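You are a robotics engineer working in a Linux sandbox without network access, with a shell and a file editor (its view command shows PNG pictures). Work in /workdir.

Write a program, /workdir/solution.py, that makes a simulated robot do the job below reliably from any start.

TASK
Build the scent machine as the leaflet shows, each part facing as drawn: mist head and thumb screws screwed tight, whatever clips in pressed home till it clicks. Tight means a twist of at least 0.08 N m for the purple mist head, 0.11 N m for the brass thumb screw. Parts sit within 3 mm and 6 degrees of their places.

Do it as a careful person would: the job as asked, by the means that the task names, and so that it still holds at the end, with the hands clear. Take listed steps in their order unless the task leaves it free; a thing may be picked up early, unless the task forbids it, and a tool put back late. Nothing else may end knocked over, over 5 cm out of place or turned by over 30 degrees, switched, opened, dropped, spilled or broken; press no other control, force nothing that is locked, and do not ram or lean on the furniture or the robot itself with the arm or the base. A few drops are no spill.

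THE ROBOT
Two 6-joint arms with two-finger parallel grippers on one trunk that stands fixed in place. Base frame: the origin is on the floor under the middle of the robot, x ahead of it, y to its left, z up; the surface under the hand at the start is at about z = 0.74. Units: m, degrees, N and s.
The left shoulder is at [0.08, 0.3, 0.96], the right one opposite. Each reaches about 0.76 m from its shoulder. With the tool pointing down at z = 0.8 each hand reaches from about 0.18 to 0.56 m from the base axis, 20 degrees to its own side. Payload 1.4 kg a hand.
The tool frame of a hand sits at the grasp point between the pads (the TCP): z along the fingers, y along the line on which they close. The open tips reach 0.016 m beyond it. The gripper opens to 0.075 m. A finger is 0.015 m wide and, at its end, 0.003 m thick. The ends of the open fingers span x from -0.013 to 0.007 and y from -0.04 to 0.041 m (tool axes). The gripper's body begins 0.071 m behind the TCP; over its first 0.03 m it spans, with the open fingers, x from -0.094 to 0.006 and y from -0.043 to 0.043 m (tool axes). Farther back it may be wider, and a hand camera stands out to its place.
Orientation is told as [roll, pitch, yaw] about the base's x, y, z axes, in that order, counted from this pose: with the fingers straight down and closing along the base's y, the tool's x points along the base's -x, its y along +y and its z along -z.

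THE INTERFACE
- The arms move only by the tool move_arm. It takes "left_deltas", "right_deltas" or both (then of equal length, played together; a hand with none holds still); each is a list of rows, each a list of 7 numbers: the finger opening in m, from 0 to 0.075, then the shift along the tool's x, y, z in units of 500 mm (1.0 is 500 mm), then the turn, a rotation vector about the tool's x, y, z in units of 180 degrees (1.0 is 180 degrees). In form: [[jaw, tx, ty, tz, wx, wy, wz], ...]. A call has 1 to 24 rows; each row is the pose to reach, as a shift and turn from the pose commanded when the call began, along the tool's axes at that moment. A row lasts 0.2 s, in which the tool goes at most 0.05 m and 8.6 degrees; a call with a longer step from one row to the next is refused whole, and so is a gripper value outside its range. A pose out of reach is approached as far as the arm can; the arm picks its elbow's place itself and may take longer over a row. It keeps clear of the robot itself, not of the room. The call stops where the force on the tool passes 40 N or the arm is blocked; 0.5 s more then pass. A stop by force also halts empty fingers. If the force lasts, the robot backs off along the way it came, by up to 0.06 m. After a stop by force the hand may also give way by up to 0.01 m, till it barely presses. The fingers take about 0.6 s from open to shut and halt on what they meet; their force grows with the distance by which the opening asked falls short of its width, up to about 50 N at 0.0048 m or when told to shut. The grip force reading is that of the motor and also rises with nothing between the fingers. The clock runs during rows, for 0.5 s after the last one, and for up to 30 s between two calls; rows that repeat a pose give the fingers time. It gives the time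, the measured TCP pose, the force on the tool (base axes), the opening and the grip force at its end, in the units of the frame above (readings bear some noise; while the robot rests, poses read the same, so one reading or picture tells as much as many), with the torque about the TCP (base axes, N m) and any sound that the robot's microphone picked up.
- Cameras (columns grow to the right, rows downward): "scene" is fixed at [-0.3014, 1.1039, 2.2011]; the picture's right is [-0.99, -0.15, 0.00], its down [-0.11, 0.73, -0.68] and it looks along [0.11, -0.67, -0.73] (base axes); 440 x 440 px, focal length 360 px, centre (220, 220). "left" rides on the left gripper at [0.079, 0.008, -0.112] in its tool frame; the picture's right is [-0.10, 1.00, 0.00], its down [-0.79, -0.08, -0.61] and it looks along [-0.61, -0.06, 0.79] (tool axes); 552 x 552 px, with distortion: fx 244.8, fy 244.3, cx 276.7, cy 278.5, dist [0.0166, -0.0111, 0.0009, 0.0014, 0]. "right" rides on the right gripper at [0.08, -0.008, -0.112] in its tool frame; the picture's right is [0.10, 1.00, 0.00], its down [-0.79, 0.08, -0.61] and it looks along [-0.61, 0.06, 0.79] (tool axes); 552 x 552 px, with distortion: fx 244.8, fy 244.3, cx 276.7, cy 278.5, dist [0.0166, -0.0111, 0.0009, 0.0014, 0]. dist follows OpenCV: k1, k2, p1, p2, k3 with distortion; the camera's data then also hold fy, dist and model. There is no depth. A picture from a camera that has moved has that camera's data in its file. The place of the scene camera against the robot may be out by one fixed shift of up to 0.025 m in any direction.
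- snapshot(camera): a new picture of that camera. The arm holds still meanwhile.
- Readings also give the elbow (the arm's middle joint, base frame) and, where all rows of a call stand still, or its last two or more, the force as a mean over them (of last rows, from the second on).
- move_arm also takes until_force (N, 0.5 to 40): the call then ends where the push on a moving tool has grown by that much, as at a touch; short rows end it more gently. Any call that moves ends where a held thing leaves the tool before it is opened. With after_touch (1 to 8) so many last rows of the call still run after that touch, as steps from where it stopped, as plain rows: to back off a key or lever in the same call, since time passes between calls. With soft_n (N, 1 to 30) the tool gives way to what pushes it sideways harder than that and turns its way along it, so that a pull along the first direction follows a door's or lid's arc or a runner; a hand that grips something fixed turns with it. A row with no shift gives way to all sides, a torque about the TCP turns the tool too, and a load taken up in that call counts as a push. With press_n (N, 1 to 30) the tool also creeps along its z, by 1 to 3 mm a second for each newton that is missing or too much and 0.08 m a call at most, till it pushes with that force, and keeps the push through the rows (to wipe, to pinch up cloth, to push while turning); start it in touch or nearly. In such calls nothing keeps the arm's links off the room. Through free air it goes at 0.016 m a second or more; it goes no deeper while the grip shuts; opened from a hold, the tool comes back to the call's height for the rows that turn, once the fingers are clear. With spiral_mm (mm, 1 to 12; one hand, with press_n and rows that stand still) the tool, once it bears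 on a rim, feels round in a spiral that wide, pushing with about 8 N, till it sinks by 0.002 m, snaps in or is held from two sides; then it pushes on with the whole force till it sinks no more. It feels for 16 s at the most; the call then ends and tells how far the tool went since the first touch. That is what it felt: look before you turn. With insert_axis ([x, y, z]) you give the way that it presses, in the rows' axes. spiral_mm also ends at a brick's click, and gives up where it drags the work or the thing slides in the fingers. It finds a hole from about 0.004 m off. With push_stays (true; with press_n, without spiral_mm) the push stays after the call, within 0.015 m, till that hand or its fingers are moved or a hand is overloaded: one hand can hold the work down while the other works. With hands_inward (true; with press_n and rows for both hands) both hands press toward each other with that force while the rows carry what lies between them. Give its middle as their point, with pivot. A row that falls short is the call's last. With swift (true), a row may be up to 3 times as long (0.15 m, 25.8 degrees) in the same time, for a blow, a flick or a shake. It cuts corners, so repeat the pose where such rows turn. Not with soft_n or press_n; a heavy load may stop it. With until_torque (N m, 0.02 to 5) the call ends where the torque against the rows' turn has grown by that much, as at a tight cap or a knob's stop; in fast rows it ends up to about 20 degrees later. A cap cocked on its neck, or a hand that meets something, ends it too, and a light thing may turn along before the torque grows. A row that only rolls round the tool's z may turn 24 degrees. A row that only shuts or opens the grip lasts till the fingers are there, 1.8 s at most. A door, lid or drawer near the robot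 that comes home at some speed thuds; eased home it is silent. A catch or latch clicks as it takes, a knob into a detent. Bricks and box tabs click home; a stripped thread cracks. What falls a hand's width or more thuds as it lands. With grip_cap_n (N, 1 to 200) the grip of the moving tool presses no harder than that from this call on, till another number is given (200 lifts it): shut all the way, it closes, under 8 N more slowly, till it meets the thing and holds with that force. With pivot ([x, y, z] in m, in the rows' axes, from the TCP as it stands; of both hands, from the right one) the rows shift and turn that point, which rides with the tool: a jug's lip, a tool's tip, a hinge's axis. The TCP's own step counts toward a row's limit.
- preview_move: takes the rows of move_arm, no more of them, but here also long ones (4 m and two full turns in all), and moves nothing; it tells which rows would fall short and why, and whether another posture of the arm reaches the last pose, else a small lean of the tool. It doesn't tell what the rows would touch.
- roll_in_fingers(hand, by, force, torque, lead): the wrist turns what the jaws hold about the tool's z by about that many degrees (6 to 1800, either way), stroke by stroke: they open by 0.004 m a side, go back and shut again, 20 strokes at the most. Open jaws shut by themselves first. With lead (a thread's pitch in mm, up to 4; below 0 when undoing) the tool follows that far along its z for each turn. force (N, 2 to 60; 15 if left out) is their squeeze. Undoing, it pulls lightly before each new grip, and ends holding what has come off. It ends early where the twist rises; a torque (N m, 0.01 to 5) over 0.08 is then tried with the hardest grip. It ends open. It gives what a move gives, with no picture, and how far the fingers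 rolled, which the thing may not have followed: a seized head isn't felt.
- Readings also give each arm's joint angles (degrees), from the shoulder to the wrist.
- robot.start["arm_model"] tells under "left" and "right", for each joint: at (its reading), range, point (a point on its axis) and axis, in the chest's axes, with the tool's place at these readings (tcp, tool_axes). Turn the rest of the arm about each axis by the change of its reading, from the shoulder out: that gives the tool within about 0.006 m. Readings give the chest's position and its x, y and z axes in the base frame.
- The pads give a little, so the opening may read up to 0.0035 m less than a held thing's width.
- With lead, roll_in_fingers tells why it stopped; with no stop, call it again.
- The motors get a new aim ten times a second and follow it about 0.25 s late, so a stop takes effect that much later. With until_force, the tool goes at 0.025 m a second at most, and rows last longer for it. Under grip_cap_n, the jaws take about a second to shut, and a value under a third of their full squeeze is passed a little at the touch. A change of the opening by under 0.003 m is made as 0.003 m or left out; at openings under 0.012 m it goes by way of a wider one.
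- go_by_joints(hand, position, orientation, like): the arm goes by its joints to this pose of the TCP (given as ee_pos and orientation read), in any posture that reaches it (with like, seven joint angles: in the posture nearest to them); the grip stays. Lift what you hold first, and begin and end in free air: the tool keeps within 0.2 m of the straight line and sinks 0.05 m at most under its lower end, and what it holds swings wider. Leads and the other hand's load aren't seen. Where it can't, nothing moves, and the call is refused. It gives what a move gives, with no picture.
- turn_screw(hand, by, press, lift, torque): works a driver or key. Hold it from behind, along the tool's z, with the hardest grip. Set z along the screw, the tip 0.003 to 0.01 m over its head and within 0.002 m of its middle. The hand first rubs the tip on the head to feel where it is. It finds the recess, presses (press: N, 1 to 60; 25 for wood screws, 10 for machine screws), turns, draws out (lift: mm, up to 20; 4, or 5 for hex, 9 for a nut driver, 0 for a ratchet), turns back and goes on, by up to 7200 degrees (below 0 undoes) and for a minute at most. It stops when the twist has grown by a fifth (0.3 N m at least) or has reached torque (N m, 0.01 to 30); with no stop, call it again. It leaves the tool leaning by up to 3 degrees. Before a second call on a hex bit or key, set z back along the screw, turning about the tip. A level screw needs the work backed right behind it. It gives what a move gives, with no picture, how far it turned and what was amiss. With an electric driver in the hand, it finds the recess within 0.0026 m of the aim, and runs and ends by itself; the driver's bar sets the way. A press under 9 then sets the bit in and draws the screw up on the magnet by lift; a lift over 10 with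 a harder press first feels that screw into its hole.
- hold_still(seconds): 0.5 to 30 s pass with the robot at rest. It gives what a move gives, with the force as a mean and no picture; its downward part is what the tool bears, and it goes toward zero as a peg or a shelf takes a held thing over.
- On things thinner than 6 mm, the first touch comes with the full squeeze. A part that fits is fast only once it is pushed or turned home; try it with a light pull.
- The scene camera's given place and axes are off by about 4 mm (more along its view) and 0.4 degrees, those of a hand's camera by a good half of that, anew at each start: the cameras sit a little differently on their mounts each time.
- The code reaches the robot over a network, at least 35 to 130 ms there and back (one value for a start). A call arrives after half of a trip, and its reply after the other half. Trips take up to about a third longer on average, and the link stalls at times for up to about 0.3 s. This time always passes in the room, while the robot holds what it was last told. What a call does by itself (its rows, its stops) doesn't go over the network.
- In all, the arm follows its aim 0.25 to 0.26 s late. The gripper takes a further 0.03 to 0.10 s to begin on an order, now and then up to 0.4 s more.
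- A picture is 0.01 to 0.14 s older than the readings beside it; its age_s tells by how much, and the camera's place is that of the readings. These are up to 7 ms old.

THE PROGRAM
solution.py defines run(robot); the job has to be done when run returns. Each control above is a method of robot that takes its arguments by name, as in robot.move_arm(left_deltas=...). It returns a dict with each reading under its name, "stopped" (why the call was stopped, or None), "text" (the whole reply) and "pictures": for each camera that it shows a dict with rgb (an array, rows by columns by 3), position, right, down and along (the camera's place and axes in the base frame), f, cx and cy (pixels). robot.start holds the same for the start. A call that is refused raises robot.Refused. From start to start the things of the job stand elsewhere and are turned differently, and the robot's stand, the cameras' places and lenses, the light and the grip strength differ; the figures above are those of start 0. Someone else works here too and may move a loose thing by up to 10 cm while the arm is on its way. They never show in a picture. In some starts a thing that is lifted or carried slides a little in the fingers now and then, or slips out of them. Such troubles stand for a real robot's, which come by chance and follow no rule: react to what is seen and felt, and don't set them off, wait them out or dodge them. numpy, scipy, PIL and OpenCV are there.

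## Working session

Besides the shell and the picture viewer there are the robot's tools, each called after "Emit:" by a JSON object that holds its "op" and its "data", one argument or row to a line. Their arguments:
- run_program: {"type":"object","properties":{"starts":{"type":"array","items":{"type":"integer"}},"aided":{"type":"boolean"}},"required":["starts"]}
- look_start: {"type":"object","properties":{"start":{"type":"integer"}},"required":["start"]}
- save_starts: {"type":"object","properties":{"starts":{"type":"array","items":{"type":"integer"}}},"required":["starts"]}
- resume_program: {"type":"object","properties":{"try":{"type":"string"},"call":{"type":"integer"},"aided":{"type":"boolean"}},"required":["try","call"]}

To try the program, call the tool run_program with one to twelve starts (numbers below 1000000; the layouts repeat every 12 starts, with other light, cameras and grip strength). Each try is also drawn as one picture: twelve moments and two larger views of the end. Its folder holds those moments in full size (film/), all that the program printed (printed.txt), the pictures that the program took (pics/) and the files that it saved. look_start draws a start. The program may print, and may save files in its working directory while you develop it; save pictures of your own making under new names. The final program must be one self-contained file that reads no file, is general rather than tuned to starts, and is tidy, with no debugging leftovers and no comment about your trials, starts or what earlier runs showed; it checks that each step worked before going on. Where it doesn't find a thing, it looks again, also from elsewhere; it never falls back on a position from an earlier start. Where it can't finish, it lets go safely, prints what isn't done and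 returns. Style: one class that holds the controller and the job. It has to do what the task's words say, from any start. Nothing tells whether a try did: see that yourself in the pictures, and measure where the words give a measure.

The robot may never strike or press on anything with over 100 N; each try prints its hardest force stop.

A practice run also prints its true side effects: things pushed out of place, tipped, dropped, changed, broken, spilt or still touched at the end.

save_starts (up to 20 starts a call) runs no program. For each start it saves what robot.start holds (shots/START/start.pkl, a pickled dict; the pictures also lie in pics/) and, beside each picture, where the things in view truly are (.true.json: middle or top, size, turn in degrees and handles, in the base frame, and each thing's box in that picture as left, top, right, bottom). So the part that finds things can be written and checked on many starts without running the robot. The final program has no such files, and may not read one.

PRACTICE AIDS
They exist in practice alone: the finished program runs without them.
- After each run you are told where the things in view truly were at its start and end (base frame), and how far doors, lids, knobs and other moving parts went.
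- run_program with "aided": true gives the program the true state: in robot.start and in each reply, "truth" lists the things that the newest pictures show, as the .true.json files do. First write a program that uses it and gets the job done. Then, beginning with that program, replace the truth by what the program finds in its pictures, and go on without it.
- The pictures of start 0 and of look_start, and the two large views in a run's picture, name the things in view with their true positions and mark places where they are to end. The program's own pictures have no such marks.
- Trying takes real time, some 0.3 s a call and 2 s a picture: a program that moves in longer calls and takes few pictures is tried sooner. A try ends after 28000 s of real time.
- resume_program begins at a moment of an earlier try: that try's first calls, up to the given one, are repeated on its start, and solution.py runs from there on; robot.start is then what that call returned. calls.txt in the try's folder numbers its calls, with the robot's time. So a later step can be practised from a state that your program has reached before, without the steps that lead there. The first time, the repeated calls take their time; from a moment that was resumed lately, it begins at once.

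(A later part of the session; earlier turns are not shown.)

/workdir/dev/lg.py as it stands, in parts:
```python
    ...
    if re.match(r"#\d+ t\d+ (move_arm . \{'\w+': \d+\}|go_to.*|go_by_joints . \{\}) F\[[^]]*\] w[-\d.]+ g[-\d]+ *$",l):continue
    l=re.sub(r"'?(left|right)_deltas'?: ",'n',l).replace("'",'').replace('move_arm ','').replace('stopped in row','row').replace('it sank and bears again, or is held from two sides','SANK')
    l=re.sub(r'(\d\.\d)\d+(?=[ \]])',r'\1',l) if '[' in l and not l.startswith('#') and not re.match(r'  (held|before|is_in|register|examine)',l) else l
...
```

```bash
cd /workdir; for s in 60 63 65 64 61 67; do echo == $s; grep -E "STEP 1[2-5]|arc|turned|is_in (screw|mist)|TROUBLE the (screw|mist)" runs/047_start$s/log.txt | awk '/STEP 14/{f=1} f' | head -42 | cut -c1-110 | tr -s ' ' | tr '\n' ';' | sed 's/turned/t/g' | cut -c1-1900; echo; done
```

```text
== 60
 STEP 14 screw; is_in screw 1.24 0.81 [-0.19 0.35 4.79 -0.35 -0.3 0. ]; arc right 0 24 [27.1, 26.0, 24.0]; t 18.15 19.64 [0.08, -0.09, 0.0]; t 19.33 19.09 [0.03, -0.03, 0.02]; t 172.34 21.58 [-0.13, -0.01, 0.07]; t 0.80 20.22 [0.09, -0.22, -0.01]; t 19.42 19.88 [-0.06, 0.08, 0.03]; t 1.02 19.79 [0.27, -0.37, 0.01]; is_in screw 1.27 0.82 [0.04 0.21 3.03 0.27 0.3 0. ]; TROUBLE the screw is not tight; is_in screw 1.30 0.84 [ 0.24 -0.14 3.06 0.35 0.26 0. ]; arc right 0 24 [26.8, 26.0, 24.0]; t 171.82 18.14 [-0.07, 0.12, 0.01]; t 19.40 17.89 [0.09, -0.05, 0.03]; t 31.86 20.89 [0.03, -0.35, -0.03]; is_in screw 1.31 0.84 [ 0.35 -0.12 2.37 0.43 0.06 0. ]; TROUBLE the screw is not tight; is_in screw 1.33 0.87 [ 0.3 -0.85 3.13 0.18 0.61 0. ]; arc right 0 24 [27.2, 26.0, 24.0]; t 172.32 19.70 [0.07, -0.11, 0.05]; t 171.94 19.77 [0.13, 0.0, 0.04]; t 130.44 21.19 [-0.07, 0.1, 0.0]; t 19.29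 21.53 [0.25, 0.13, 0.1]; t 121.46 19.50 [0.11, 0.0, -0.05]; t 19.28 20.03 [0.08, 0.16, 0.0]; t 9.62 21.25 [-0.04, -0.26, -0.03]; is_in screw 1.30 0.86 [ 1.47 -0.5 1.75 0.88 0.2 0. ]; STEP 15 screw; is_in screw 1.33 0.83 [0.08 0.19 4.21 0.39 0.59 0. ]; arc right 0 24 [28.0, 26.0, 24.0]; t 172.31 18.81 [-0.27, 0.24, 0.07]; t 172.40 19.28 [-0.11, 0.13, 0.02]; t 171.61 19.78 [-0.02, -0.04, 0.01]; t 172.22 19.80 [-0.32, -0.01, -0.01]; t 172.22 19.64 [-0.01, 0.15, 0.07]; t 172.11 20.44 [-0.15, 0.26, 0.09]; t 120.12 19.68 [-0.04, 0.13, -0.04]; t 18.79 19.59 [0.34, -0.12, -0.02]; t 172.10 19.93 [-0.03, 0.05, 0.08]; t 172.01 19.76 [0.09, -0.02, 0.01]; t 172.00 19.03 [0.01, 0.1, 0.01];

== 63
 STEP 14 screw; is_in screw 1.36 0.88 [ 0.36 0.28 4.43 0.37 -0.56 0. ]; arc right 0 24 [27.3, 26.0, 24.0]; t 17.07 21.13 [-0.08, -0.08, -0.04]; t 19.34 20.78 [-0.06, 0.21, 0.07]; t 143.09 19.78 [0.07, -0.1, -0.01]; t 19.51 19.72 [0.24, -0.15, 0.0]; t 171.91 21.21 [0.05, 0.0, 0.03]; t 172.30 20.38 [0.02, -0.07, 0.07]; t 131.70 21.11 [-0.02, 0.11, -0.02]; t 19.20 20.75 [0.28, -0.18, 0.0]; t 171.99 20.18 [-0.03, 0.08, 0.07]; t 2.15 21.14 [0.23, -0.33, 0.0]; t 19.47 20.63 [0.09, -0.09, 0.06]; t 172.00 19.63 [0.13, -0.12, -0.01]; t 19.26 19.52 [0.25, -0.28, 0.07]; t 10.86 19.61 [0.09, -0.31, -0.05]; is_in screw 1.33 0.84 [0.64 0.12 1.12 0.68 0.06 0. ]; STEP 15 screw; is_in screw 1.34 0.88 [ 0.26 0.23 4.32 0.46 -0.83 0. ]; arc right 0 24 [28.0, 26.0, 24.0]; t 171.86 18.63 [-0.06, 0.05, 0.0]; t 19.25 18.80 [0.08, -0.22, 0.02]; t 94.03 20.00 [-0.04, 0.07, -0.04]; t 19.47 19.68 [0.17, 0.01, 0.06]; t 172.09 19.81 [0.07, 0.0, 0.03]; t 172.17 20.67 [-0.09, 0.03, 0.02]; t 126.38 20.81 [-0.09, 0.09, 0.04]; t 19.30 20.40 [0.23, -0.07, 0.0]; t 172.19 21.00 [-0.07, 0.01, 0.01]; t 122.37 20.36 [-0.04, 0.11, -0.02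]; t 19.19 20.40 [0.32, -0.16, 0.03]; t 171.77 20.30 [0.02, -0.24, 0.02]; t 172.28 19.75 [-0.02, 0.01, 0.03]; t 171.56 20.98 [0.0, -0.12, 0.07]; t 171.27 21.44 [-0.09, -0.1, 0.03]; t 172.10 19.84 [-0.05, 0.1, 0.03]; t 117.09 20.60 [-0.03, 0.06, 0.0]; t 19.26 20.59 [0.34, -0.15, 0.04]; t 100.72 19.82 [-0.09, 0.06, -0.02]; t 0.30 19.72 [-0.06, -0.01, 0.01]; t 171.30 18.53 [0.13, -0.06, 0.16];

== 65
 STEP 14 screw; is_in screw 1.27 0.79 [ 0.87 0.99 3.37 0.35 -0.35 0. ]; arc right 6 24 [8.7, 23.9, 23.7]; t 89.27 19.62 [0.02, 0.02, 0.05]; t 34.29 19.48 [0.0, -0.06, 0.0]; t 19.40 19.17 [0.02, 0.1, 0.02]; t 82.36 18.54 [-0.08, -0.29, 0.01]; t 10.25 20.97 [0.23, -0.14, -0.01]; t 19.79 20.42 [-0.03, 0.08, 0.01]; t 89.95 19.26 [0.03, -0.11, 0.02]; t 90.35 19.65 [-0.06, -0.22, 0.09]; t 50.78 18.46 [0.05, -0.05, -0.02]; t 19.50 18.07 [0.06, -0.08, 0.01]; t 89.88 22.03 [0.1, -0.11, 0.07]; t 81.79 20.69 [0.01, 0.0, 0.01]; t 89.56 18.54 [0.07, 0.03, 0.06]; t 82.08 21.68 [-0.03, 0.04, 0.05]; t 82.30 23.58 [0.02, -0.07, 0.04]; t 3.60 19.87 [0.24, -0.27, -0.02]; t 19.51 20.32 [-0.03, 0.06, 0.06]; t 36.00 22.51 [0.0, -0.06, -0.03]; is_in screw 1.27 0.80 [-0.16 0.68 2.31 0.62 -0.36 0. ]; TROUBLE the screw is not tight; is_in screw 1.31 0.81 [-0.09 -0.37 2.19 0.74 0.16 0. ]; arc right 12 24 [7.5, 9.4, 23.0]; t 53.27 20.89 [0.01, 0.13, -0.02]; t 19.81 20.49 [0.04, -0.01, 0.01]; t 32.02 21.13 [-0.08, 0.14, -0.07]; is_in screw 1.25 0.77 [ 0.54 0.72 1.53 0.43 -0.58 0. ]; STEP 15 screw; is_in screw 1.28 0.83 [ 0.27 0.15 4.62 0.14 -0.45 0. ]; arc right 0 24 [28.0, 26.0, 24.0]; t 12.10 18.66 [-0.03, -0.05, -0.06]; t 19.10 18.58 [-0.05, 0.29, 0.02]; t 172.70 19.38 [-0.11, 0.17, 0.04]; t 171.80 19.29 [0.0, 0.04, 0.04]; t 171.90 19.24 [-0.07, -0.07, -0.01]; t 172.39 19.02 [-0.15, 0.16, -0.02]; t 172.39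 19.36 [-0.03, 0.24, 0.03]; t 172.00 19.33 [-0.02, 0.07, 0.06]; t 116.21 19.01 [-0.07, 0.09, 0.02]; t 19.50 18.59 [0.15, -0.1, -0.01];

== 64
 STEP 14 screw; is_in screw 1.33 0.83 [ 0.91 0.34 3.82 0.43 -1.6 0. ]; arc right 6 24 [15.3, 26.0, 24.0]; t 26.25 20.52 [0.03, -0.01, -0.02]; t 19.34 20.52 [-0.04, 0.0, 0.04]; t 171.98 20.89 [-0.25, 0.25, 0.08]; t 172.10 19.97 [-0.02, -0.08, -0.01]; t 171.96 20.39 [0.02, -0.08, 0.04]; t 53.54 20.71 [-0.18, -0.01, -0.05]; t 18.96 20.69 [0.0, 0.16, 0.01]; t 171.77 19.11 [0.0, 0.05, 0.05]; t 19.52 19.56 [0.19, -0.25, 0.04]; t 6.34 19.32 [0.15, -0.37, -0.08]; is_in screw 1.42 0.91 [ 0.02 0.3 2.92 -0.16 -0.76 0. ]; TROUBLE the screw is not tight; is_in screw 1.40 0.90 [ 0.02 -0.33 3.41 0.18 -0.33 0. ]; arc right 6 24 [14.3, 26.0, 24.0]; t 39.89 19.12 [-0.02, -0.16, -0.03]; t 19.15 18.63 [0.03, 0.01, 0.07]; t 172.24 21.35 [-0.16, 0.16, 0.09]; t 172.09 21.97 [0.04, 0.01, 0.01]; t 1.60 20.36 [0.12, -0.38, -0.09]; t 19.64 20.78 [0.11, -0.18, -0.04]; t 111.32 20.10 [-0.22, 0.22, -0.04]; t 19.09 19.92 [0.11, 0.04, 0.07]; t 113.25 20.07 [0.18, -0.01, -0.04]; t 19.58 20.23 [0.3, -0.03, 0.0]; t 21.47 20.46 [-0.05, -0.04, -0.06]; is_in screw 1.37 0.88 [ 0.83 0.31 0.69 0.56 -0.13 0. ]; STEP 15 screw; is_in screw 1.31 0.82 [ 0.92 0.46 5.69 -0.77 0.41 0. ]; arc right 0 24 [28.0, 26.0, 24.0]; t 172.17 18.02 [-0.17, 0.06, 0.01]; t 172.54 18.36 [-0.17, 0.26, 0.08]; t 136.27 19.94 [-0.02, 0.0, 0.0]; t 19.56 19.89 [-0.14, 0.0, 0.03]; t 171.84 18.98 [0.01, -0.14, 0.07]; t 172.59 18.79 [-0.24, 0.06, 0.0]; t 172.53 19.40 [-0.33, 0.13, -0.04]; t 172.03 18.96 [-0.06, 0.42, 0.11]; t 172.44 19.43 [-0.24, 0.12, 0.07]; t 131.94 19.32 [-0.1, 0.01, -0.01];

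== 61
 STEP 14 screw; is_in screw 1.37 0.87 [ 1.16 -0.36 3.98 -0.01 0.04 0. ]; arc right 12 24 [9.8, 25.5, 24.0]; t 9.62 20.72 [-0.05, -0.01, -0.03]; t 19.48 20.65 [0.11, -0.26, 0.02]; t 6.17 20.34 [-0.13, 0.23, -0.03]; is_in screw 1.32 0.83 [ 0.72 0.06 4.36 0.38 -0.11 0. ]; TROUBLE the screw is not tight; is_in screw 1.31 0.81 [ 0.84 -0.48 4.54 0.54 -0.08 0. ]; arc right 12 24 [9.3, 25.2, 23.9]; t 133.62 20.66 [-0.03, 0.04, 0.03]; t 19.29 20.69 [0.02, 0.09, 0.04]; t 5.83 19.33 [0.05, -0.2, -0.03]; is_in screw 1.26 0.83 [ 1.37 0.23 3.07 0.7 -0.32 0. ]; TROUBLE the screw is not tight; is_in screw 1.30 0.81 [ 0.84 -0.38 4.06 0.36 -0.27 0. ]; arc right 12 24 [9.3, 25.2, 23.9]; t 3.16 19.61 [-0.2, 0.17, 0.01]; t 19.46 19.44 [-0.02, 0.03, 0.04]; t 172.18 21.00 [0.17, -0.16, 0.06]; t 135.28 19.95 [-0.03, 0.07, -0.04]; t 19.31 20.27 [0.03, 0.08, 0.07]; t 68.81 19.62 [-0.26, 0.15, -0.08]; t 19.07 19.46 [0.07, 0.09, 0.08]; t 172.04 19.54 [-0.14, 0.27, 0.06]; t 128.01 19.86 [-0.02, 0.09, -0.01]; t 19.18 19.77 [0.05, -0.05, 0.07]; t 1.31 20.36 [-0.19, 0.21, -0.02]; is_in screw 1.27 0.78 [ 0.54 -1.04 2.76 -5.67 -0.2 0. ]; TROUBLE the screw is not tight; is_in screw 1.36 0.86 [ 1.65 -0.35 1.8 0.25 -0.7 0. ]; arc right 12 24 [10.5, 26.0, 24.0]; t 50.40 20.73 [-0.18, 0.04, -0.04]; t 19.38 20.30 [0.07, 0.06, 0.09]; t 17.34 20.26 [-0.05, -0.03, -0.01]; is_in screw 1.33 0.87 [ 2.32 -0.51 1.88 0.33 -0.03 0. ]; STEP 15 screw; TROUBLE the screw does not go in; is_in screw 1.34 0.86 [ 0.74 -0.49 4.24 -0.24 -0.8 0. ]; arc right 12 24 [28.0, 26.0, 24.0]; t 20.34 19.89 [-0.12, 0.27, -0.05]; t 19.13 19.75 [-0.01, -0.11, 0.04];

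== 67
 STEP 14 screw; is_in screw 1.12 0.73 [ 1.29 1.09 4.45 -1.85 -2.09 0. ]; arc left 12 24 [5.7, 4.5, 22.1]; t 171.60 18.87 [0.08, 0.45, 0.1]; t 19.69 19.74 [0.14, 0.03, -0.02]; t 19.55 19.24 [-0.07, -0.02, -0.01]; t 14.49 19.56 [0.16, 0.2, -0.03]; is_in screw 1.34 0.87 [ 0.87 0.44 3.49 -0.07 -1.1 0. ]; TROUBLE the screw is not tight; is_in screw 1.32 0.84 [ 0.88 0.42 3.37 0.38 -1. 0. ]; arc left 12 24 [5.7, 4.6, 21.9]; t 18.11 20.04 [0.14, 0.14, -0.02]; t 19.66 20.13 [0.04, 0.0, 0.02]; t 1.81 19.97 [0.15, 0.36, -0.04]; is_in screw 1.36 0.88 [-0. -0.64 4.19 0.44 -0.75 0. ]; TROUBLE the screw is not tight; is_in screw 1.35 0.90 [-0.29 -0.31 4.61 0.97 -0.78 0. ]; arc left 12 24 [5.7, 4.6, 21.8]; t 171.65 20.16 [0.1, 0.35, 0.04]; t 172.06 18.38 [-0.09, 0.08, 0.0]; t 171.95 19.58 [-0.1, -0.06, 0.08]; t 7.81 18.89 [0.16, 0.31, -0.02]; t 19.28 18.90 [0.11, 0.15, 0.05]; t 4.15 18.55 [0.07, 0.0, -0.02]; is_in screw 1.35 0.87 [ 0.67 -0.06 2.51 0.81 -1.26 0. ]; TROUBLE the screw is not tight; is_in screw 1.33 0.87 [-0.1 0.31 3.71 -0.27 -0.76 0. ]; arc left 12 24 [5.6, 4.3, 21.6]; t 28.54 19.83 [-0.02, -0.05, -0.11]; t 19.57 19.82 [0.12, 0.12, 0.03]; t 17.41 20.51 [0.19, 0.2, -0.03]; is_in screw 1.37 0.88 [ 0.99 0.28 2.08 0.07 -1.03 0. ]; TROUBLE the screw is not tight; is_in screw 1.35 0.88 [ 0.02 -0.42 3.02 -0.28 -1.03 0. ]; arc left 12 24 [5.7, 5.6, 22.3]; t 70.88 18.54 [0.04, 0.13, -0.03]; t 19.29 18.88 [0.08, 0.08, 0.07]; t 27.19 19.14 [0.09, 0.21, -0.06]; is_in screw 1.34 0.86 [ 1.35 0.17 1.5 -0.31 -0.98 0. ]; STEP 15 screw; is_in screw 1.17 0.78 [ 0.63 -1.03 5.61 -0.16 0.69 0. ]; arc right 0 24 [28.0, 26.0, 24.0];
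```

```bash
cd /workdir; awk '/STEP 15/{f=1} /STEP 16/{f=0} f' runs/047_start60/log.txt | grep -E "until_torque|turned|TRUE|is_in" | cut -c1-230 | sed "s/move_arm r {'right_deltas'://; s/stopped in row/row/" | head -70
```

```text
  TRUE(ch) screw [-33.83  47.42  81.  ] yaw -44 tilt 0.0
  TRUE(ch) screw [ 95.88 -49.33  97.  ] yaw -156 tilt 8.0
  TRUE(ch) screw [-33.83  47.42  81.  ] yaw -44 tilt 0.0
  TRUE(ch) screw [ 94.82 -46.35  94.  ] yaw -156 tilt 8.0
  TRUE(ch) screw [-33.83  47.42  81.  ] yaw -44 tilt 0.0
  TRUE(ch) screw [ 94.84 -47.35  95.  ] yaw -156 tilt 8.0
  TRUE(ch) screw [-33.83  47.42  81.  ] yaw -44 tilt 0.0
  TRUE(ch) screw [ 92.84 -47.39  95.  ] yaw -156 tilt 8.0
  is_in screw 1.33 0.83 [0.08 0.19 4.21 0.39 0.59 0.  ]
  TRUE(ch) screw [-34.83  47.4   81.  ] yaw -44 tilt 0.0
  TRUE(ch) screw [ 95.86 -48.33  83.  ] yaw -158 tilt 0.0
#1480 t2396  24, 'until_torque': 0.1265} F[2.7, 1.6, 4.0] w18.4 g50 stops so far: 1
  turned 172.31 18.81 [-0.27, 0.24, 0.07]
#1488 t2416  24, 'until_torque': 0.1265} F[1.7, 0.3, 3.5] w18.5 g50 stops so far: 1
  turned 172.40 19.28 [-0.11, 0.13, 0.02]
#1496 t2433  24, 'until_torque': 0.1265} F[2.2, -0.3, 4.4] w18.4 g50 stops so far: 1
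  turned 171.61 19.78 [-0.02, -0.04, 0.01]
#1503 t2449  24, 'until_torque': 0.1265} F[-2.9, -0.3, 1.8] w18.4 g50 stops so far: 1
  turned 172.22 19.80 [-0.32, -0.01, -0.01]
#1510 t2465  24, 'until_torque': 0.1265} F[2.8, -1.1, 3.8] w18.4 g50 stops so far: 1
  turned 172.22 19.64 [-0.01, 0.15, 0.07]
#1517 t2481  24, 'until_torque': 0.1265} F[4.8, 0.6, 3.7] w18.5 g50 stops so far: 1
  turned 172.11 20.44 [-0.15, 0.26, 0.09]
#1524 t2495  24, 'until_torque': 0.1265} F[-1.7, 0.4, -1.3] w18.4 g50 stops so far: 1 | row 18 (right hand): the torque grew by the amount asked
  turned 120.12 19.68 [-0.04, 0.13, -0.04]
#1526 t2501  20, 'until_torque': 0.2} F[-0.1, -2.1, -0.2] w18.4 g50 stops so far: 1
  turned 18.79 19.59 [0.34, -0.12, -0.02]
#1533 t2516  24, 'until_torque': 0.1265} F[0.9, -0.8, 4.8] w18.4 g50 stops so far: 1
  turned 172.10 19.93 [-0.03, 0.05, 0.08]
#1540 t2532  24, 'until_torque': 0.1265} F[1.8, -0.5, 3.7] w18.5 g50 stops so far: 1
  turned 172.01 19.76 [0.09, -0.02, 0.01]
#1548 t2550  24, 'until_torque': 0.1265} F[1.3, -0.6, 3.2] w18.5 g50 stops so far: 1
  turned 172.00 19.03 [0.01, 0.1, 0.01]
#1555 t2566  24, 'until_torque': 0.1265} F[1.1, -0.6, 3.3] w18.2 g50 stops so far: 1
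  turned 172.23 20.69 [0.12, -0.11, 0.03]
#1563 t2583  24, 'until_torque': 0.1265} F[5.0, 0.1, 2.0] w18.4 g50 stops so far: 1
  turned 172.23 19.59 [-0.02, 0.32, 0.05]
#1571 t2600  24, 'until_torque': 0.1265} F[1.6, -0.6, 4.9] w18.0 g50 stops so far: 1
  turned 170.84 19.72 [-0.05, 0.01, 0.13]
#1579 t2611  24, 'until_torque': 0.1265} F[0.2, 1.4, 1.9] w18.2 g50 stops so far: 1 | row 3 (right hand): the torque grew by the amount asked
  turned 1.70 20.10 [-0.02, -0.06, -0.02]
#1581 t2614  20, 'until_torque': 0.2} F[0.2, 0.2, 0.6] w18.2 g50 stops so far: 1 | row 3 (right hand): the torque grew by the amount asked
  turned 0.10 20.09 [0.01, -0.01, 0.02]
#1588 t2620  24, 'until_torque': 0.1265} F[0.6, 2.2, 1.7] w18.0 g50 stops so far: 1 | row 3 (right hand): the torque grew by the amount asked
  turned 1.22 20.87 [0.04, -0.16, 0.0]
  is_in screw 1.34 0.84 [ 0.14  0.08 -0.02  0.08  0.23  0.  ]
  TRUE(ch) screw [-33.85  48.42  81.  ] yaw -44 tilt 0.0
  TRUE(ch) screw [ 94.86 -48.35  79.  ] yaw 166 tilt 0.0
--
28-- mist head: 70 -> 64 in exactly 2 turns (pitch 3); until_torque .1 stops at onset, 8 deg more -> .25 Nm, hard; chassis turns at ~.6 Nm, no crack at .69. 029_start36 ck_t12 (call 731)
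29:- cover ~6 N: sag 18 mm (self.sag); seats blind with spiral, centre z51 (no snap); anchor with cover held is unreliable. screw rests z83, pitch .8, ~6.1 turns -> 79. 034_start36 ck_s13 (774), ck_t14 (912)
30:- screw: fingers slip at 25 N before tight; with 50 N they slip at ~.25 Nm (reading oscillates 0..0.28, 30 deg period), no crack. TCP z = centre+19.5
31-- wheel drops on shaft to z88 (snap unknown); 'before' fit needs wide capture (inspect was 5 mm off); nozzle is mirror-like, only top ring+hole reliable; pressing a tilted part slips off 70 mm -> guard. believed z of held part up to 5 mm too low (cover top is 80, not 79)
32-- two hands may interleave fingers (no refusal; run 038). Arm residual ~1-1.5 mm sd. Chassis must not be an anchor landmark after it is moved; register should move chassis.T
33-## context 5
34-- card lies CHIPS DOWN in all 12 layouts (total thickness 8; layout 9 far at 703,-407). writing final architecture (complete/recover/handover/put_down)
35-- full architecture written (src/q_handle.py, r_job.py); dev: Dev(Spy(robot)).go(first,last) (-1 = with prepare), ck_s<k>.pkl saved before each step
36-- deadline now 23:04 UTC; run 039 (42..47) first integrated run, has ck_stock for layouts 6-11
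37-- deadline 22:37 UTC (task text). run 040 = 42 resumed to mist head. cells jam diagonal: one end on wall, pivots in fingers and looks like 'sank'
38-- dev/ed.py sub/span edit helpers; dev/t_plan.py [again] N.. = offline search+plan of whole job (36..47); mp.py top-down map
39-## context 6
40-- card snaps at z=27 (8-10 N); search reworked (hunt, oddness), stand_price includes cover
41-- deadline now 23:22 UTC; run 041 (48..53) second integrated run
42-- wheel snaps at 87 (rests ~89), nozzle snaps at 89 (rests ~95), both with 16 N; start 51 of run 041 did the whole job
--
48-## context 9
49:- strap does NOT click upside down (faces look alike) -> flip belief after 2 failed presses. screw: believed height 5 mm off -> rim probe. clipping q3 alone displaces the tool 90 mm (fixed in command)
```

```bash
cd /workdir; cat > dev/tw.py <<'E'
import sys,glob,re
for d in sorted(sum([glob.glob('/workdir/runs/%s_*'%a) for a in sys.argv[1:]],[])):
    tot=0;out=[];kind=None;last=''
    for l in open(d+'/log.txt'):
        if l.startswith('  STEP') or l.startswith('  EXC') or 'CHECKPOINT end' in l:
            if out:print(d[-11:],kind,' '.join(out))
            out=[];tot=0;kind=l.split(None,2)[2].strip() if 'STEP' in l else None
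        if l.startswith('#'):last=l
        if l.startswith('  arc'):out.append('<%s%s>'%(l.split()[1][0],l.split()[2]))
        if l.startswith('  turned'):
            a=float(l.split()[1]);tot+=a
            if 'torque grew' in last:out.append(('C%d' if "0.2}" in last else 's%d')%tot)
        if l.startswith('  is_in') and tot:out.append('[%d v%.1f]'%(tot,list(map(float,re.findall(r'-?\d+\.?\d*',l.split('[')[1])))[2]))
E
python3 dev/tw.py 045 046 047 | cut -c1-330
```

```text
046_start54 mist head s717 C728 s729 [729 v-1.6]
046_start54 screw s2173 C2188 s2190 [2190 v-0.9]
046_start54 screw s2184 C2184 s2187 [2187 v0.0]
046_start56 mist head [701 v-0.8] s727 C735 s738 [738 v-1.4]
046_start56 screw s2171 C2176 s2178 [2178 v-0.5]
046_start57 mist head s717 C723 s724 [724 v-1.6]
046_start58 mist head s715 C725 s727 [727 v-1.3]
046_start58 screw s2183 C2189 s2192 [2192 v-0.8]
046_start58 screw s2169 C2173 s2175 [2175 v-0.0]
046_start59 mist head s716 C726 s729 [729 v-1.6]
046_start59 screw s176 [195 v4.0] s2171 C2173 s2176 [2176 v0.9]
046_start59 screw s2184 C2187 s2189 [2189 v-0.0]
047_start60 mist head <r0> s712 C724 s726 [726 v-1.3]
047_start60 screw <r0> s18 s210 s231 [231 v3.0] [231 v3.1] <r0> s402 s454 [454 v2.4] [454 v3.1] <r0> s928 s1069 s1098 [1098 v1.8]
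047_start60 screw <r0> s1152 s2204 C2204 s2206 [2206 v-0.0]
047_start61 mist head <r12> s712 C724 s725 [725 v-1.9]
047_start61 screw <r12> s9 s35 [35 v4.4] [35 v4.5] <r12> s168 s194 [194 v3.1] [194 v4.1] <r12> s197 s524 s612 s931 s951 [951 v2.8] [951 v1.8] <r12> s1002 s1038 [1038 v1.9]
047_start61 screw <r12> s20 s83 [83 v4.0] [83 v4.1] <r12> s125 s151 [151 v4.3] [151 v4.2] <r12> s171 s218 [218 v3.8] [218 v4.6] <r12> s522 s565 [565 v3.4] [565 v3.5] <r12> s589 s634 [634 v3.0] [634 v3.1] <r12> s670 s700 [700 v2.9] [700 v2.8] <r12> s802 s851 [851 v2.7] [851 v3.2] <r12> s872 s907 [907 v2.7] [907 v3.0] <r12> s974 s
047_start63 mist head <r0> s713 C722 s726 [726 v-2.0]
047_start63 screw <r0> s17 s179 s674 s868 s1059 s1089 [1089 v1.1]
047_start63 screw <r0> s171 s285 s775 s1089 s2084 s2204 C2204 s2379 C2379 s2460 C2460 s2475 [2475 v-0.4]
047_start64 mist head <r0> s724 C728 s730 [730 v-1.8]
047_start64 screw <r6> s26 s615 s805 s831 [831 v2.9] [831 v3.4] <r6> s871 s1236 s1367 s1500 s1541 [1541 v0.7]
047_start64 screw <r0> s480 s1493 s1970 s2343 C2344 s2525 C2525 s2538 [2538 v-0.4]
047_start65 mist head <r0> s723 C726 s730 [730 v-1.8]
047_start65 screw <r6> s123 s235 s486 s935 s990 [990 v2.3] [990 v2.2] <r12> s1043 s1095 [1095 v1.5]
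047_start65 screw <r0> s12 s1180 s2181 C2182 s2260 C2260 s2274 [2274 v-0.5]
047_start67 mist head <r6> [832 v2.6] [832 v10.6] [832 v10.1] [832 v10.1] [832 v9.5] [832 v9.7] [832 v9.6] [832 v10.0] [832 v10.0] [832 v9.9] [832 v9.4] [832 v-1.8] <r0> s837 C843 s993 C996 s999 [999 v-1.3]
047_start67 screw <l12> s191 s225 [225 v3.5] [225 v3.4] <l12> s243 s264 [264 v4.2] [264 v4.6] <l12> s788 s811 [811 v2.5] [811 v3.7] <l12> s840 s877 [877 v2.1] [877 v3.0] <l12> s948 s994 [994 v1.5]
047_start67 screw <r0> s1002 s1475 s1655 s2008 s2150 s2220 C2220 s2239 [2239 v-0.1]
```

```bash
cd /workdir; python3 dev/lg.py 047_start61 1995 2150 'anchor|settled|TRUE|lift|vote|spot' | cut -c1-190 | head -90; grep -n "register" runs/047_start61/log.txt | awk -F'[][]' '{split($2,a," "); if (a[1]^2+a[2]^2>36) print}' | tail -12
```

```text
1995 examine nozzle [(0.94, 0.78, ([-1.03, -0.42, 0.15, 0.45, 0.01, 0.01])), (0.93, 0.78, ([-0.89, -0.59, -0.27, 0.3 , -0.04, -2.24]))]
1995 plan nozzle 5.8 left [] 22 [-7.8 0. 7.5] tilts 29.9 30.0 z 90.0 [5.9, 21.1, inf, inf]
1997 before nozzle 0.88 0.78 [ 2.29 1.57 -0.33 -0.19 0.46 -0.22]
#2004 t3100 l {n2, grip_cap_n: 45} F[0.5, 2.8, 9.2] w0.0 g42
2004 TROUBLE the fingers shut to 0 mm on the nozzle
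2012 examine nozzle [(0.19, 0.18, ([-2.99, 0.69, 0.58, -0.49, 0.06, -0.16])), (0.92, 0.74, ([ 2.09, -21.67, -0.8 , -2.71, 0.57, -145.36]))]
2012 plan nozzle 8.4 bold left [] 22 [7.8 0. 7.5] tilts 29.9 30.0 z 90.0 [8.4, 20.5, inf, inf]
2014 before nozzle 0.78 0.69 [ 0.51 0.61 0.5 -0. -0.87 -0.26]
#2021 t3128 l {n2, grip_cap_n: 45} F[-1.8, 2.3, 6.8] w20.8 g41
2026 held nozzle 0.11 0.11 [-0.3 -0.26 -0.02 0.16 0.49 0.06] slid 0.40 0.40 [ 2.86 -0.2 2.8 0.67 5.07 -0.43]
2026 TROUBLE the nozzle is not in the fingers as it should be
2030 put down 0.7 [470. 232. 15.5]
2044 examine nozzle [(0.53, 0.49, ([-1.82, -3.47, -0.12, 5.13, 2.72, 0.01])), (0.92, 0.77, ([ -0.51, 1.82, 6.87, 3.23, -1.11, 156.53]))]
2044 plan nozzle 8.4 bold left [] 22 [7.8 0. 7.5] tilts 27.6 30.0 z 90.0 [8.4, 20.6, inf, 25.8]
2046 before nozzle 0.96 0.77 [ 0.25 -0.34 0.6 -0.52 -0.35 -0.51]
#2053 t3171 l {n2, grip_cap_n: 45} F[-3.6, 1.0, 8.5] w20.4 g42
2058 held nozzle 0.27 0.24 [ 0.46 0.26 0.62 0.14 -1.96 -0.19] slid 0.76 0.77 [-8.77 0.3 -1.28 -0.35 -1.72 0.13]
2060 register 5 0.79 295.29 [ 0.45 -3.23 0.8 -0.24 -0.16 0.15]
2060 held nozzle 0.83 0.83 [-0.88 -0.04 1.37 -0.09 0.69 0.05]
2062 register 1 0.71 293.32 [-0.39 -0.61 1.19 -0.3 0.22 -0.08]
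2062 held nozzle 0.87 0.87 [-1.04 -0.06 1.66 -0.04 0.93 0.09]
2068 register 1 0.73 288.14 [-0.18 -0.07 -0.85 0.22 0.01 0.01]
2068 held nozzle 0.89 0.88 [-1.11 -0.05 1.8 -0.09 1.06 0.14]
2077 bear 7 [ 0.1 2.6 -2.9 0.4 0.0 0.2]
2078 bear 13 [-0.6 2.0 -4.2 0.4 0.2 -0.0]
#2079 t3201 l {n6} F[-0.2, -0.5, 0.5] w20.4 g41 heard: snap | stops so far: 1 | row 6 (left hand): the arm was blocked (hand on something outside)
2079 behind (134.51224565723032, 22.646581012977606) [47.2 59.6 50.2 39.1 87.4 -1.7] [-0. 7.9 4.1 10.5 0.5 -0.1]
2079 TROUBLE the left hand did not get through its move (row 6 (left hand): the arm was blocked (hand on something outside); the commanded pose is now the measured one)
#2080 t3202 go_by_joints r {} F[0.3, 0.3, -0.1] w0.0 g43 stops so far: 1
#2081 t3203 go_by_joints l {} F[-1.1, 0.4, -0.3] w20.4 g41 stops so far: 1
#2082 t3204 l {n2} F[-0.1, 0.0, 0.1] w20.4 g41 stops so far: 1
#2083 t3206 l {n6} F[-0.6, 0.9, -6.2] w20.4 g41 stops so far: 1
2083 put down 0.7 [466. 232. 15.5]
#2084 t3211 l {n24} F[-0.5, -0.2, 0.6] w20.4 g41 heard: pop | stops so far: 1
#2085 t3214 l {n12} F[-0.7, -0.4, 0.0] w20.4 g41 stops so far: 1
#2086 t3215 l {n2} F[-0.9, -0.8, 0.9] w20.4 g41 stops so far: 1
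#2087 t3216 l {n2} F[-1.9, -0.8, 2.9] w20.4 g41 stops so far: 1
#2088 t3217 l {n2} F[-5.2, -0.1, 5.0] w20.4 g41 stops so far: 1
#2089 t3218 l {n3} F[-1.6, -0.7, 6.6] w20.4 g42 stops so far: 1
#2090 t3219 go_by_joints l {} F[-0.9, 0.3, 1.0] w20.4 g41 stops so far: 1
#2091 t3221 l {n2} F[0.5, 0.6, -0.8] w31.3 g0 stops so far: 1
#2092 t3223 l {n6} F[-1.1, 2.0, 1.3] w31.3 g0 stops so far: 1
#2093 t3225 l {n7} F[0.3, -0.3, -0.5] w75.0 g0 stops so far: 1
#2095 t3228 l {n13} F[0.6, -0.5, -1.1] w75.0 g0 stops so far: 1
2096 examine nozzle [(0.62, 0.38, ([-2.57, -0.48, -3.06, 2.06, 1.31, 0.29])), (0.64, 0.38, ([ -1.3 , -0.41, -5.26, 1.22, 0.89, -81.24]))]
#2097 t3236 l {n6} F[0.0, -0.4, -0.3] w75.0 g0 stops so far: 1
#2099 t3239 l {n13} F[-3.0, 1.0, -0.6] w75.0 g0 stops so far: 1
2100 examine nozzle [(0.29, 0.28, ([-1.44, 1.15, 0.12, 5.98, 5.19, 2.55])), (0.23, 0.22, ([ -0.79, 0.79, 0.06, -1.8 , 4.29, -150.42]))]
#2101 t3245 l {n9} F[0.9, -0.1, 0.4] w75.0 g0 stops so far: 1
#2103 t3250 l {n19} F[-1.1, -0.7, 0.4] w75.0 g0 stops so far: 1
2104 examine nozzle [(0.77, 0.64, ([ 0.94, -0.68, -1.04, -0.03, -0.55, -0.53])), (0.79, 0.65, ([ 0.98, -0.79, -1.22, -3.03, 1.11, -148.48]))]
2104 plan nozzle 14.3 bold right 2 22 [-9.3 0. 2.9] tilts 49.6 50.0 z 89.0 [inf, 20.6, inf, 25.6, 14.4]
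#2105 t3257 l {n12} F[0.3, -0.1, -0.4] w75.0 g0 stops so far: 1
#2106 t3262 r {n24} F[0.8, -3.4, 10.8] w38.2 g2 stops so far: 1
2106 behind (65.25929643030065, 6.9805303341576055) [ 56.5 61.3 59.9 5.4 112.4 15.5] [ 0.8 3.9 2.4 -0.5 -3.5 0.6]
2106 TROUBLE the right hand did not get through its move (None)
#2107 t3263 go_by_joints l {} F[0.0, -0.6, -0.5] w75.0 g0 stops so far: 1
#2108 t3264 go_by_joints r {} F[-0.5, -1.5, 1.4] w37.9 g0 stops so far: 1
#2109 t3265 r {n2} F[0.3, -0.2, 0.5] w48.0 g0 stops so far: 1
#2110 t3267 r {n5} F[0.0, 1.9, -1.3] w48.0 g0 stops so far: 1
#2111 t3272 r {n21} F[1.6, 0.0, 0.6] w48.0 g0 stops so far: 1
#2112 t3274 l {n11} F[-2.6, 5.3, 6.4] w74.5 g0 stops so far: 1
#2114 t3279 l {n19} F[-0.7, -1.1, 1.6] w75.0 g0 stops so far: 1
2115 examine nozzle [(0.17, 0.08, ([ 1.56, 2.27, -0.59, -1. , 2.84, -0.97])), (0.17, 0.06, ([ 2.87, -13.46, 1.91, 0.06, -0.87, 73.85]))]
#2116 t3285 l {n7} F[-0.2, -0.4, 0.2] w75.0 g0 stops so far: 1
#2118 t3288 l {n15} F[0.4, -0.3, 0.0] w75.0 g0 stops so far: 1
2119 examine nozzle [(0.9, 0.73, ([ 1.69, 7.46, -2.03, 5.73, 1.11, 1.62])), (0.91, 0.74, ([ 1.95, 7.61, -2.46, 4.23, -3.87, -91.23]))]
2119 plan nozzle 24.1 bold left None 22 [-2.3 0. 7.8] tilts 19.4 20.0 z 89.0 [inf, 24.1, inf, inf]
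#2120 t3295 l {n18} F[3.4, 1.6, -0.4] w37.0 g0 stops so far: 1
2121 before nozzle 0.84 0.74 [-0.87 -0.52 0.3 0.51 -0.63 -0.02]
#2122 t3296 l {n2} F[0.4, 0.3, 1.0] w37.0 g0 stops so far: 1
#2123 t3297 l {n4} F[-3.0, -0.1, 1.2] w37.0 g0 stops so far: 1
#2124 t3298 l {n2} F[-0.6, -0.7, 1.7] w37.0 g0 stops so far: 1
#2125 t3300 l {n2, grip_cap_n: 45} F[0.5, 0.1, 1.2] w20.6 g42 stops so far: 1
#2126 t3302 l {n6} F[1.8, 1.3, -1.7] w20.6 g40 stops so far: 1
2127 held nozzle 0.86 0.79 [ 1.38 0.02 -0.16 -0.29 0.46 -0.09]
2127 TROUBLE the nozzle has to be taken in another way
#2128 t3303 go_by_joints r {} F[-0.7, 0.9, -0.1] w48.0 g0 stops so far: 1
#2129 t3303 go_by_joints l {} F[0.0, -0.5, -0.4] w20.6 g42 stops so far: 1
#2130 t3304 l {n2} F[0.1, -0.3, -0.2] w20.6 g41 stops so far: 1
#2131 t3306 l {n6} F[0.8, 0.7, -1.2] w20.6 g41 stops so far: 1
2131 put down 0.4 [466. 232. 15.5]
#2132 t3312 l {n24} F[1.0, -0.6, -0.5] w20.6 g41 stops so far: 1
#2133 t3317 l {n24} F[-0.4, 0.2, 0.5] w20.6 g42 stops so far: 1
#2134 t3319 l {n8} F[-8.2, -1.5, 21.8] w20.6 g41 stops so far: 1
2134 behind (56.60808019849294, 6.101925724245323) [ 23.6 35.2 101.4 41.0 114.2 -96.9] [-0.7 6.3 1.3 -6.1 -5.8 -0.5]
2134 TROUBLE the left hand did not get through its move (None)
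#2135 t3320 go_by_joints r {} F[0.0, -0.4, -0.7] w48.0 g0 stops so far: 1
#2136 t3321 go_by_joints l {} F[-0.5, -0.2, -1.6] w20.6 g42 stops so far: 1
#2137 t3322 l {n2} F[0.5, 0.0, 1.3] w20.6 g41 stops so far: 1
```

```bash
cd /workdir; for f in runs/04[4-7]_*/log.txt; do awk -v F=${f:5:11} '/  bear/{b=$0} /blocked|passed its limit/ && /^#/{l=$0; getline; gsub(/ +/," "); split(l,a," "); print F, a[1], (l~/snap/?"snap":""), (l~/outside/?"outside":(l~/limit/?"LIMIT":"")), substr(b,1,9), substr($0,1,120)}' $f; done | sed -E 's/(\.[0-9])[0-9]+/\1/g' | awk '!(/047_start62/ && n++>2)' | cut -c1-190; grep -n -A22 "^def joint_give" src/a_geom.py; grep -n -E "^(STIFF|JOINT|WRIST|SHOULDER)" src/a_geom.py
```

```text
044_start48 #159  LIMIT   T the right hand did not get through its move (stopped in row 19 (right hand): the force on the tool passed its limit a
046_start57 #1514  LIMIT   bear 7   behind (46.1, 8.0) [28. 67.1 29.3 82.6 89.3 49.8] [-0.2 6.0 -1.5 3.5 0.4 -0.0]
047_start60 #989  outside   bear 25  behind (156.4, 22.7) [ 46.2 58.5 56.8 49.6 72.6 -42.3] [-0.3 11.8 6.6 4.1 3.4 -0.6
047_start61 #2079 snap outside   bear 13  behind (134.5, 22.6) [47.2 59.6 50.2 39.1 87.4 -1.7] [-0. 7.9 4.1 10.5 0.5 -0.1]
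047_start62 #489     bear 25  behind (157.5, 23.4) [ 49.2 65.2 46.5 57.3 101.7 50.4] [-0.0 12.2 6.2 4.7 -3.6 0.1
047_start62 #552     bear 25  behind (158.4, 23.3) [ 49.3 65.6 46. 57.6 102.0 50.5] [-0.1 11.7 7.3 3.9 -3.9 -0.0]
047_start62 #604     bear 25  behind (159.7, 23.7) [ 49.0 65.0 47.2 56.1 102.6 50.2] [ 0.2 12.1 6.5 4.8 -4.0 0.2
047_start63 #232 snap LIMIT   bear 13  behind (44.1, 6.7) [44.2 56.4 65.5 45.6 99.3 41.8] [-0.2 3.1 1.7 1.6 0.8 -0.2]
047_start63 #2199  outside   bear 25  behind (185.3, 32.0) [61.6 44.0 75.5 31.5 97.8 16.9 ] [-0.0 12.3 7.0 12.5 -1.8 -0.0]
047_start66 #364  LIMIT   bear 13  behind (15.3, 0.8) [ 27.5 38.2 104.1 30.5 90.8 75.3] [-0.0 -2.0 -0.6 3.5 0.2 -0.1]
047_start66 #432     bear 25  behind (139.3, 19.1) [41.9 60.6 54.4 53.5 91.4 37.3 ] [ 0.5 11.7 5.2 1.3 5.3 -0.5]
047_start68 #819 snap    bear 25  behind (168.3, 26.1) [ 40.9 57.6 58.9 46.5 74.4 -46.2] [-0.1 12.0 6.8 7.0 3.8 -0.2
146:def joint_give(hand, q, point):
147-    """How far the soft joints give for each newton with which a point, given in the tool's axes, bears down."""
148-    z = apply(forward(hand, q + 0.01 * np.eye(7, 6)), point[None])[:, 0, 2]
149-    levers = np.degrees((z[6] - z[:6]) / 0.01) / 1000
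150-    return np.degrees(levers / JOINT_STIFFNESS)
151-
152-
153-def joint_errors(errors, q):
154-    """What the joint readings miss: an offset each, and the give of the arm under its own weight."""
155-    upper = np.sin(np.radians(q[..., 1]))
156-    lower = np.sin(np.radians(q[..., 1] + q[..., 2] - 10))
157-    tool = np.sin(np.radians(q[..., 1] + q[..., 2] + q[..., 3]))
158-    load = np.stack([upper + 0.6 * lower + 0.25 * tool, lower + 0.4 * tool, tool], -1)
159-    out = errors[:6] + 0 * q
160-    out[..., 1:4] += errors[6:9] * load
161-    return out
162-
163-
164-def true_pose(hand, errors, q):
165-    """Where the tool truly is. errors: 6 joint offsets, 3 gives, the arm's shift, the fingers' nudge."""
166-    return at(*errors[9:12]) @ forward(hand, q + joint_errors(errors, q)) @ nudged(np.eye(4), errors[12:])
167-
168-
97:JOINT_MIN = np.array([-148.0, -88, 26, -87, 3, -117])
98:JOINT_MAX = np.array([173.0, 118, 143, 87, 177, 117])  # with the elbow folded farther, the hand meets the body
99:SHOULDER_X, SHOULDER_Y, SHOULDER_Z, SHOULDER_OUT = 60.0, 300.0, 220.0, 20.0
101:WRIST_TO_TCP = np.array([44.0, 0.0, 166.3])
102:JOINT_STIFFNESS = np.array([80.0, 80, 80, 11, 11, 11])  # N m for each radian
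```

```bash
cd /workdir; python3 dev/lg.py 047_start68 795 850 'anchor|settled|lift|vote|spot' | cut -c1-170 | head -50; echo; python3 dev/lg.py 047_start62 470 500 'anchor|settled|vote|spot' | cut -c1-170 | head -30
```

```text
796 held bridge 0.92 0.81 [-1.23 0.38 -0.32 -0.19 -0.43 -0.45]
799 register 5 0.75 949.00 [-2.64 1.8 3.38 0.83 0.37 0.48]
799 held bridge 0.90 0.81 [-1.54 0.09 0.44 -0.03 -0.58 -0.08]
801 register 1 0.56 966.41 [ 0.64 0.12 1.09 -0.26 0.14 -0.03]
801 held bridge 0.99 0.89 [-1.65 0.05 0.64 0.02 -0.61 -0.32]
805 register 1 0.78 960.20 [ 0.37 -1.34 -1.23 0.15 -0.16 -0.14]
805 held bridge 1.02 0.92 [-1.7 0.03 0.61 0.01 -0.8 -0.26]
809 TRUE(ch) bridge [ 8. 18. 68.] yaw -180 tilt 0.0
813 bear 7 [-0.3 -1.2 -1.3 -0. -0.2 -0. ]
#814 t1358 r {n6, press_n: 7, spiral_mm: 6} F[-0.5, -0.3, -0.8] w13.3 g43 the right went: [-0.0003, 0.002, -0.006] | row 6 (right hand): SANK
816 bear 13 [-0.5 -2.2 -3.5 -0.7 -0.0 -0.1]
817 bear 19 [-1.0 -4.1 -5.5 -1.0 0.1 -0.3]
818 bear 25 [-3.2 -5.9 -8.4 -1.5 0.6 -0.2]
#819 t1367 r {n6} F[5.2, 4.9, 5.3] w13.3 g43 heard: snap | stops so far: 1 | row 6 (right hand): the arm was blocked
819 behind (168.37316314185668, 26.18885039058655) [ 40.9 57.6 58.9 46.5 74.4 -46.2] [-0.1 12.0 6.8 7.0 3.8 -0.2]
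819 TROUBLE the right hand did not get through its move (row 6 (right hand): the arm was blocked; the commanded pose is now the measured one)
#820 t1368 go_by_joints l {} F[0.6, -0.5, -1.2] w74.6 g0 stops so far: 1
#821 t1369 go_by_joints r {} F[0.4, -0.3, -1.6] w13.3 g43 stops so far: 1
#822 t1370 r {n2} F[0.6, -0.2, -0.3] w13.3 g43 stops so far: 1
#823 t1372 r {n7} F[-6.2, -5.6, -7.5] w13.3 g43 stops so far: 1
823 put down 1.0 [ 542. -232. 13.1]
#824 t1377 r {n24} F[0.5, 2.2, 12.2] w13.3 g43 stops so far: 1
#825 t1379 r {n3} F[-5.3, 1.2, 18.2] w13.3 g43 stops so far: 1
#826 t1380 r {n6} F[0.9, 0.9, 11.2] w13.3 g43 stops so far: 1
#827 t1381 r {n1} F[-2.4, 0.6, 9.7] w13.5 g43 stops so far: 1
#828 t1382 go_by_joints r {} F[1.1, 0.4, 0.4] w13.5 g42 stops so far: 1
#829 t1384 r {n2} F[-0.7, 0.0, -0.4] w24.4 g0 stops so far: 1
#830 t1386 r {n6} F[-3.5, -0.5, -0.7] w24.4 g0 stops so far: 1
#831 t1388 r {n7} F[-1.3, -0.3, 0.9] w74.6 g0 stops so far: 1
#833 t1392 r {n15} F[-1.0, -0.5, 0.3] w74.6 g0 stops so far: 1
#835 t1398 r {n24} F[5.0, 0.0, 0.6] w74.6 g0 stops so far: 1
#836 t1399 r {n6} F[1.9, 0.1, 1.1] w74.6 g0 stops so far: 1
#838 t1400 r {n1} F[0.1, 0.3, 1.2] w74.6 g0 stops so far: 1
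839 examine bridge [(0.36, 0.38, ([-3.12, 3.87, 1.84, 7.9 , -0.47, 1.76])), (0.24, 0.18, ([ 10.19, 41.15, -51.54, -0.02, 3.64, 69.22]))]
#840 t1408 r {n7} F[1.4, 1.0, 0.0] w74.6 g0 stops so far: 1
#842 t1412 r {n13} F[-0.3, 0.3, -0.1] w74.6 g0 stops so far: 1
#844 t1415 r {n13} F[-2.9, -0.9, -0.1] w74.6 g0 stops so far: 1
#846 t1416 r {n1} F[-2.8, -0.1, -0.2] w74.6 g0 stops so far: 1
847 examine bridge [(0.31, 0.29, ([-0.06, -2.26, -0.33, 5.25, 1.49, -0.66])), (0.54, 0.4, ([ -31.16, -12.14, 6.24, 4.97, 40.58, -170.75]))]
#848 t1422 r {n6} F[0.8, 0.3, -1.0] w74.6 g0 stops so far: 1
#850 t1423 r {n5} F[3.5, 2.7, 0.5] w74.6 g0 stops so far: 1

472 held strap 1.10 0.83 [-0.91 -0.01 2.36 0.08 -0.95 0.01]
474 register 5 0.66 1523.07 [-1.15 5.34 2.86 0.57 0.09 -0.15]
474 held strap 1.16 0.73 [ 0.13 -0.13 1.4 0.16 -0.65 0.01]
476 register 1 0.67 1433.32 [-0.78 0.45 -0.23 -0.1 0.06 0.01]
476 held strap 1.28 0.82 [ 0.36 -0.23 1.01 0.48 -0.6 -0.14]
482 register 1 0.68 1318.84 [-0.2 0.15 0.14 0.03 -0.06 -0.08]
482 held strap 1.29 0.83 [ 0.32 -0.23 1.04 0.48 -0.61 -0.12]
482 TRUE(ch) strap [-75. 2. 46.] yaw 0 tilt 179.0
485 bear 7 [-2.7 -1.5 -8.2 -0.3 0.9 0.1 ]
485 lift [-2.1 -2.2 0.6]
486 bear 13 [-0.7 -1.9 -1.8 -0.0 0.5 -0.0]
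487 bear 19 [-1.7 -1.2 -2.7 -0.0 0.5 0.0]
488 bear 25 [-3.5 -3.1 -5.4 -0.6 0.9 0.1]
#489 t803 r {n6} F[0.5, 0.3, 0.5] w14.8 g44 stops so far: 1 | row 5 (right hand): the arm was blocked
489 behind (157.57707682631647, 23.473802788878338) [ 49.2 65.2 46.5 57.3 101.7 50.4] [-0.0 12.2 6.2 4.7 -3.6 0.1]
489 TROUBLE the right hand did not get through its move (row 5 (right hand): the arm was blocked; the commanded pose is now the measured one)
#490 t804 go_by_joints l {} F[0.6, -0.3, 0.1] w26.2 g0 stops so far: 1
#491 t805 go_by_joints r {} F[-4.8, -6.8, 0.5] w14.8 g44 stops so far: 1
#492 t806 r {n2} F[-0.4, -1.1, 0.1] w14.8 g44 stops so far: 1
#493 t808 r {n7} F[3.9, 4.2, 0.4] w14.8 g44 stops so far: 1
493 put down 2.8 [ 458. -500. 5.1]
#494 t813 r {n24} F[-0.2, 1.0, 0.1] w14.8 g44 stops so far: 1
#495 t816 r {n10} F[0.1, -1.3, -0.2] w14.8 g44 stops so far: 1
#496 t816 r {n2} F[-0.2, 0.0, 0.4] w14.8 g44 stops so far: 1
#497 t817 r {n2} F[0.5, 0.2, 0.7] w14.8 g44 stops so far: 1
#498 t818 r {n2} F[-0.9, 0.3, 2.6] w14.8 g44 stops so far: 1
#499 t819 r {n2} F[-0.4, -0.3, 4.0] w14.8 g44 stops so far: 1
#500 t820 go_by_joints r {} F[0.1, -1.8, 1.3] w14.8 g44 stops so far: 1
```

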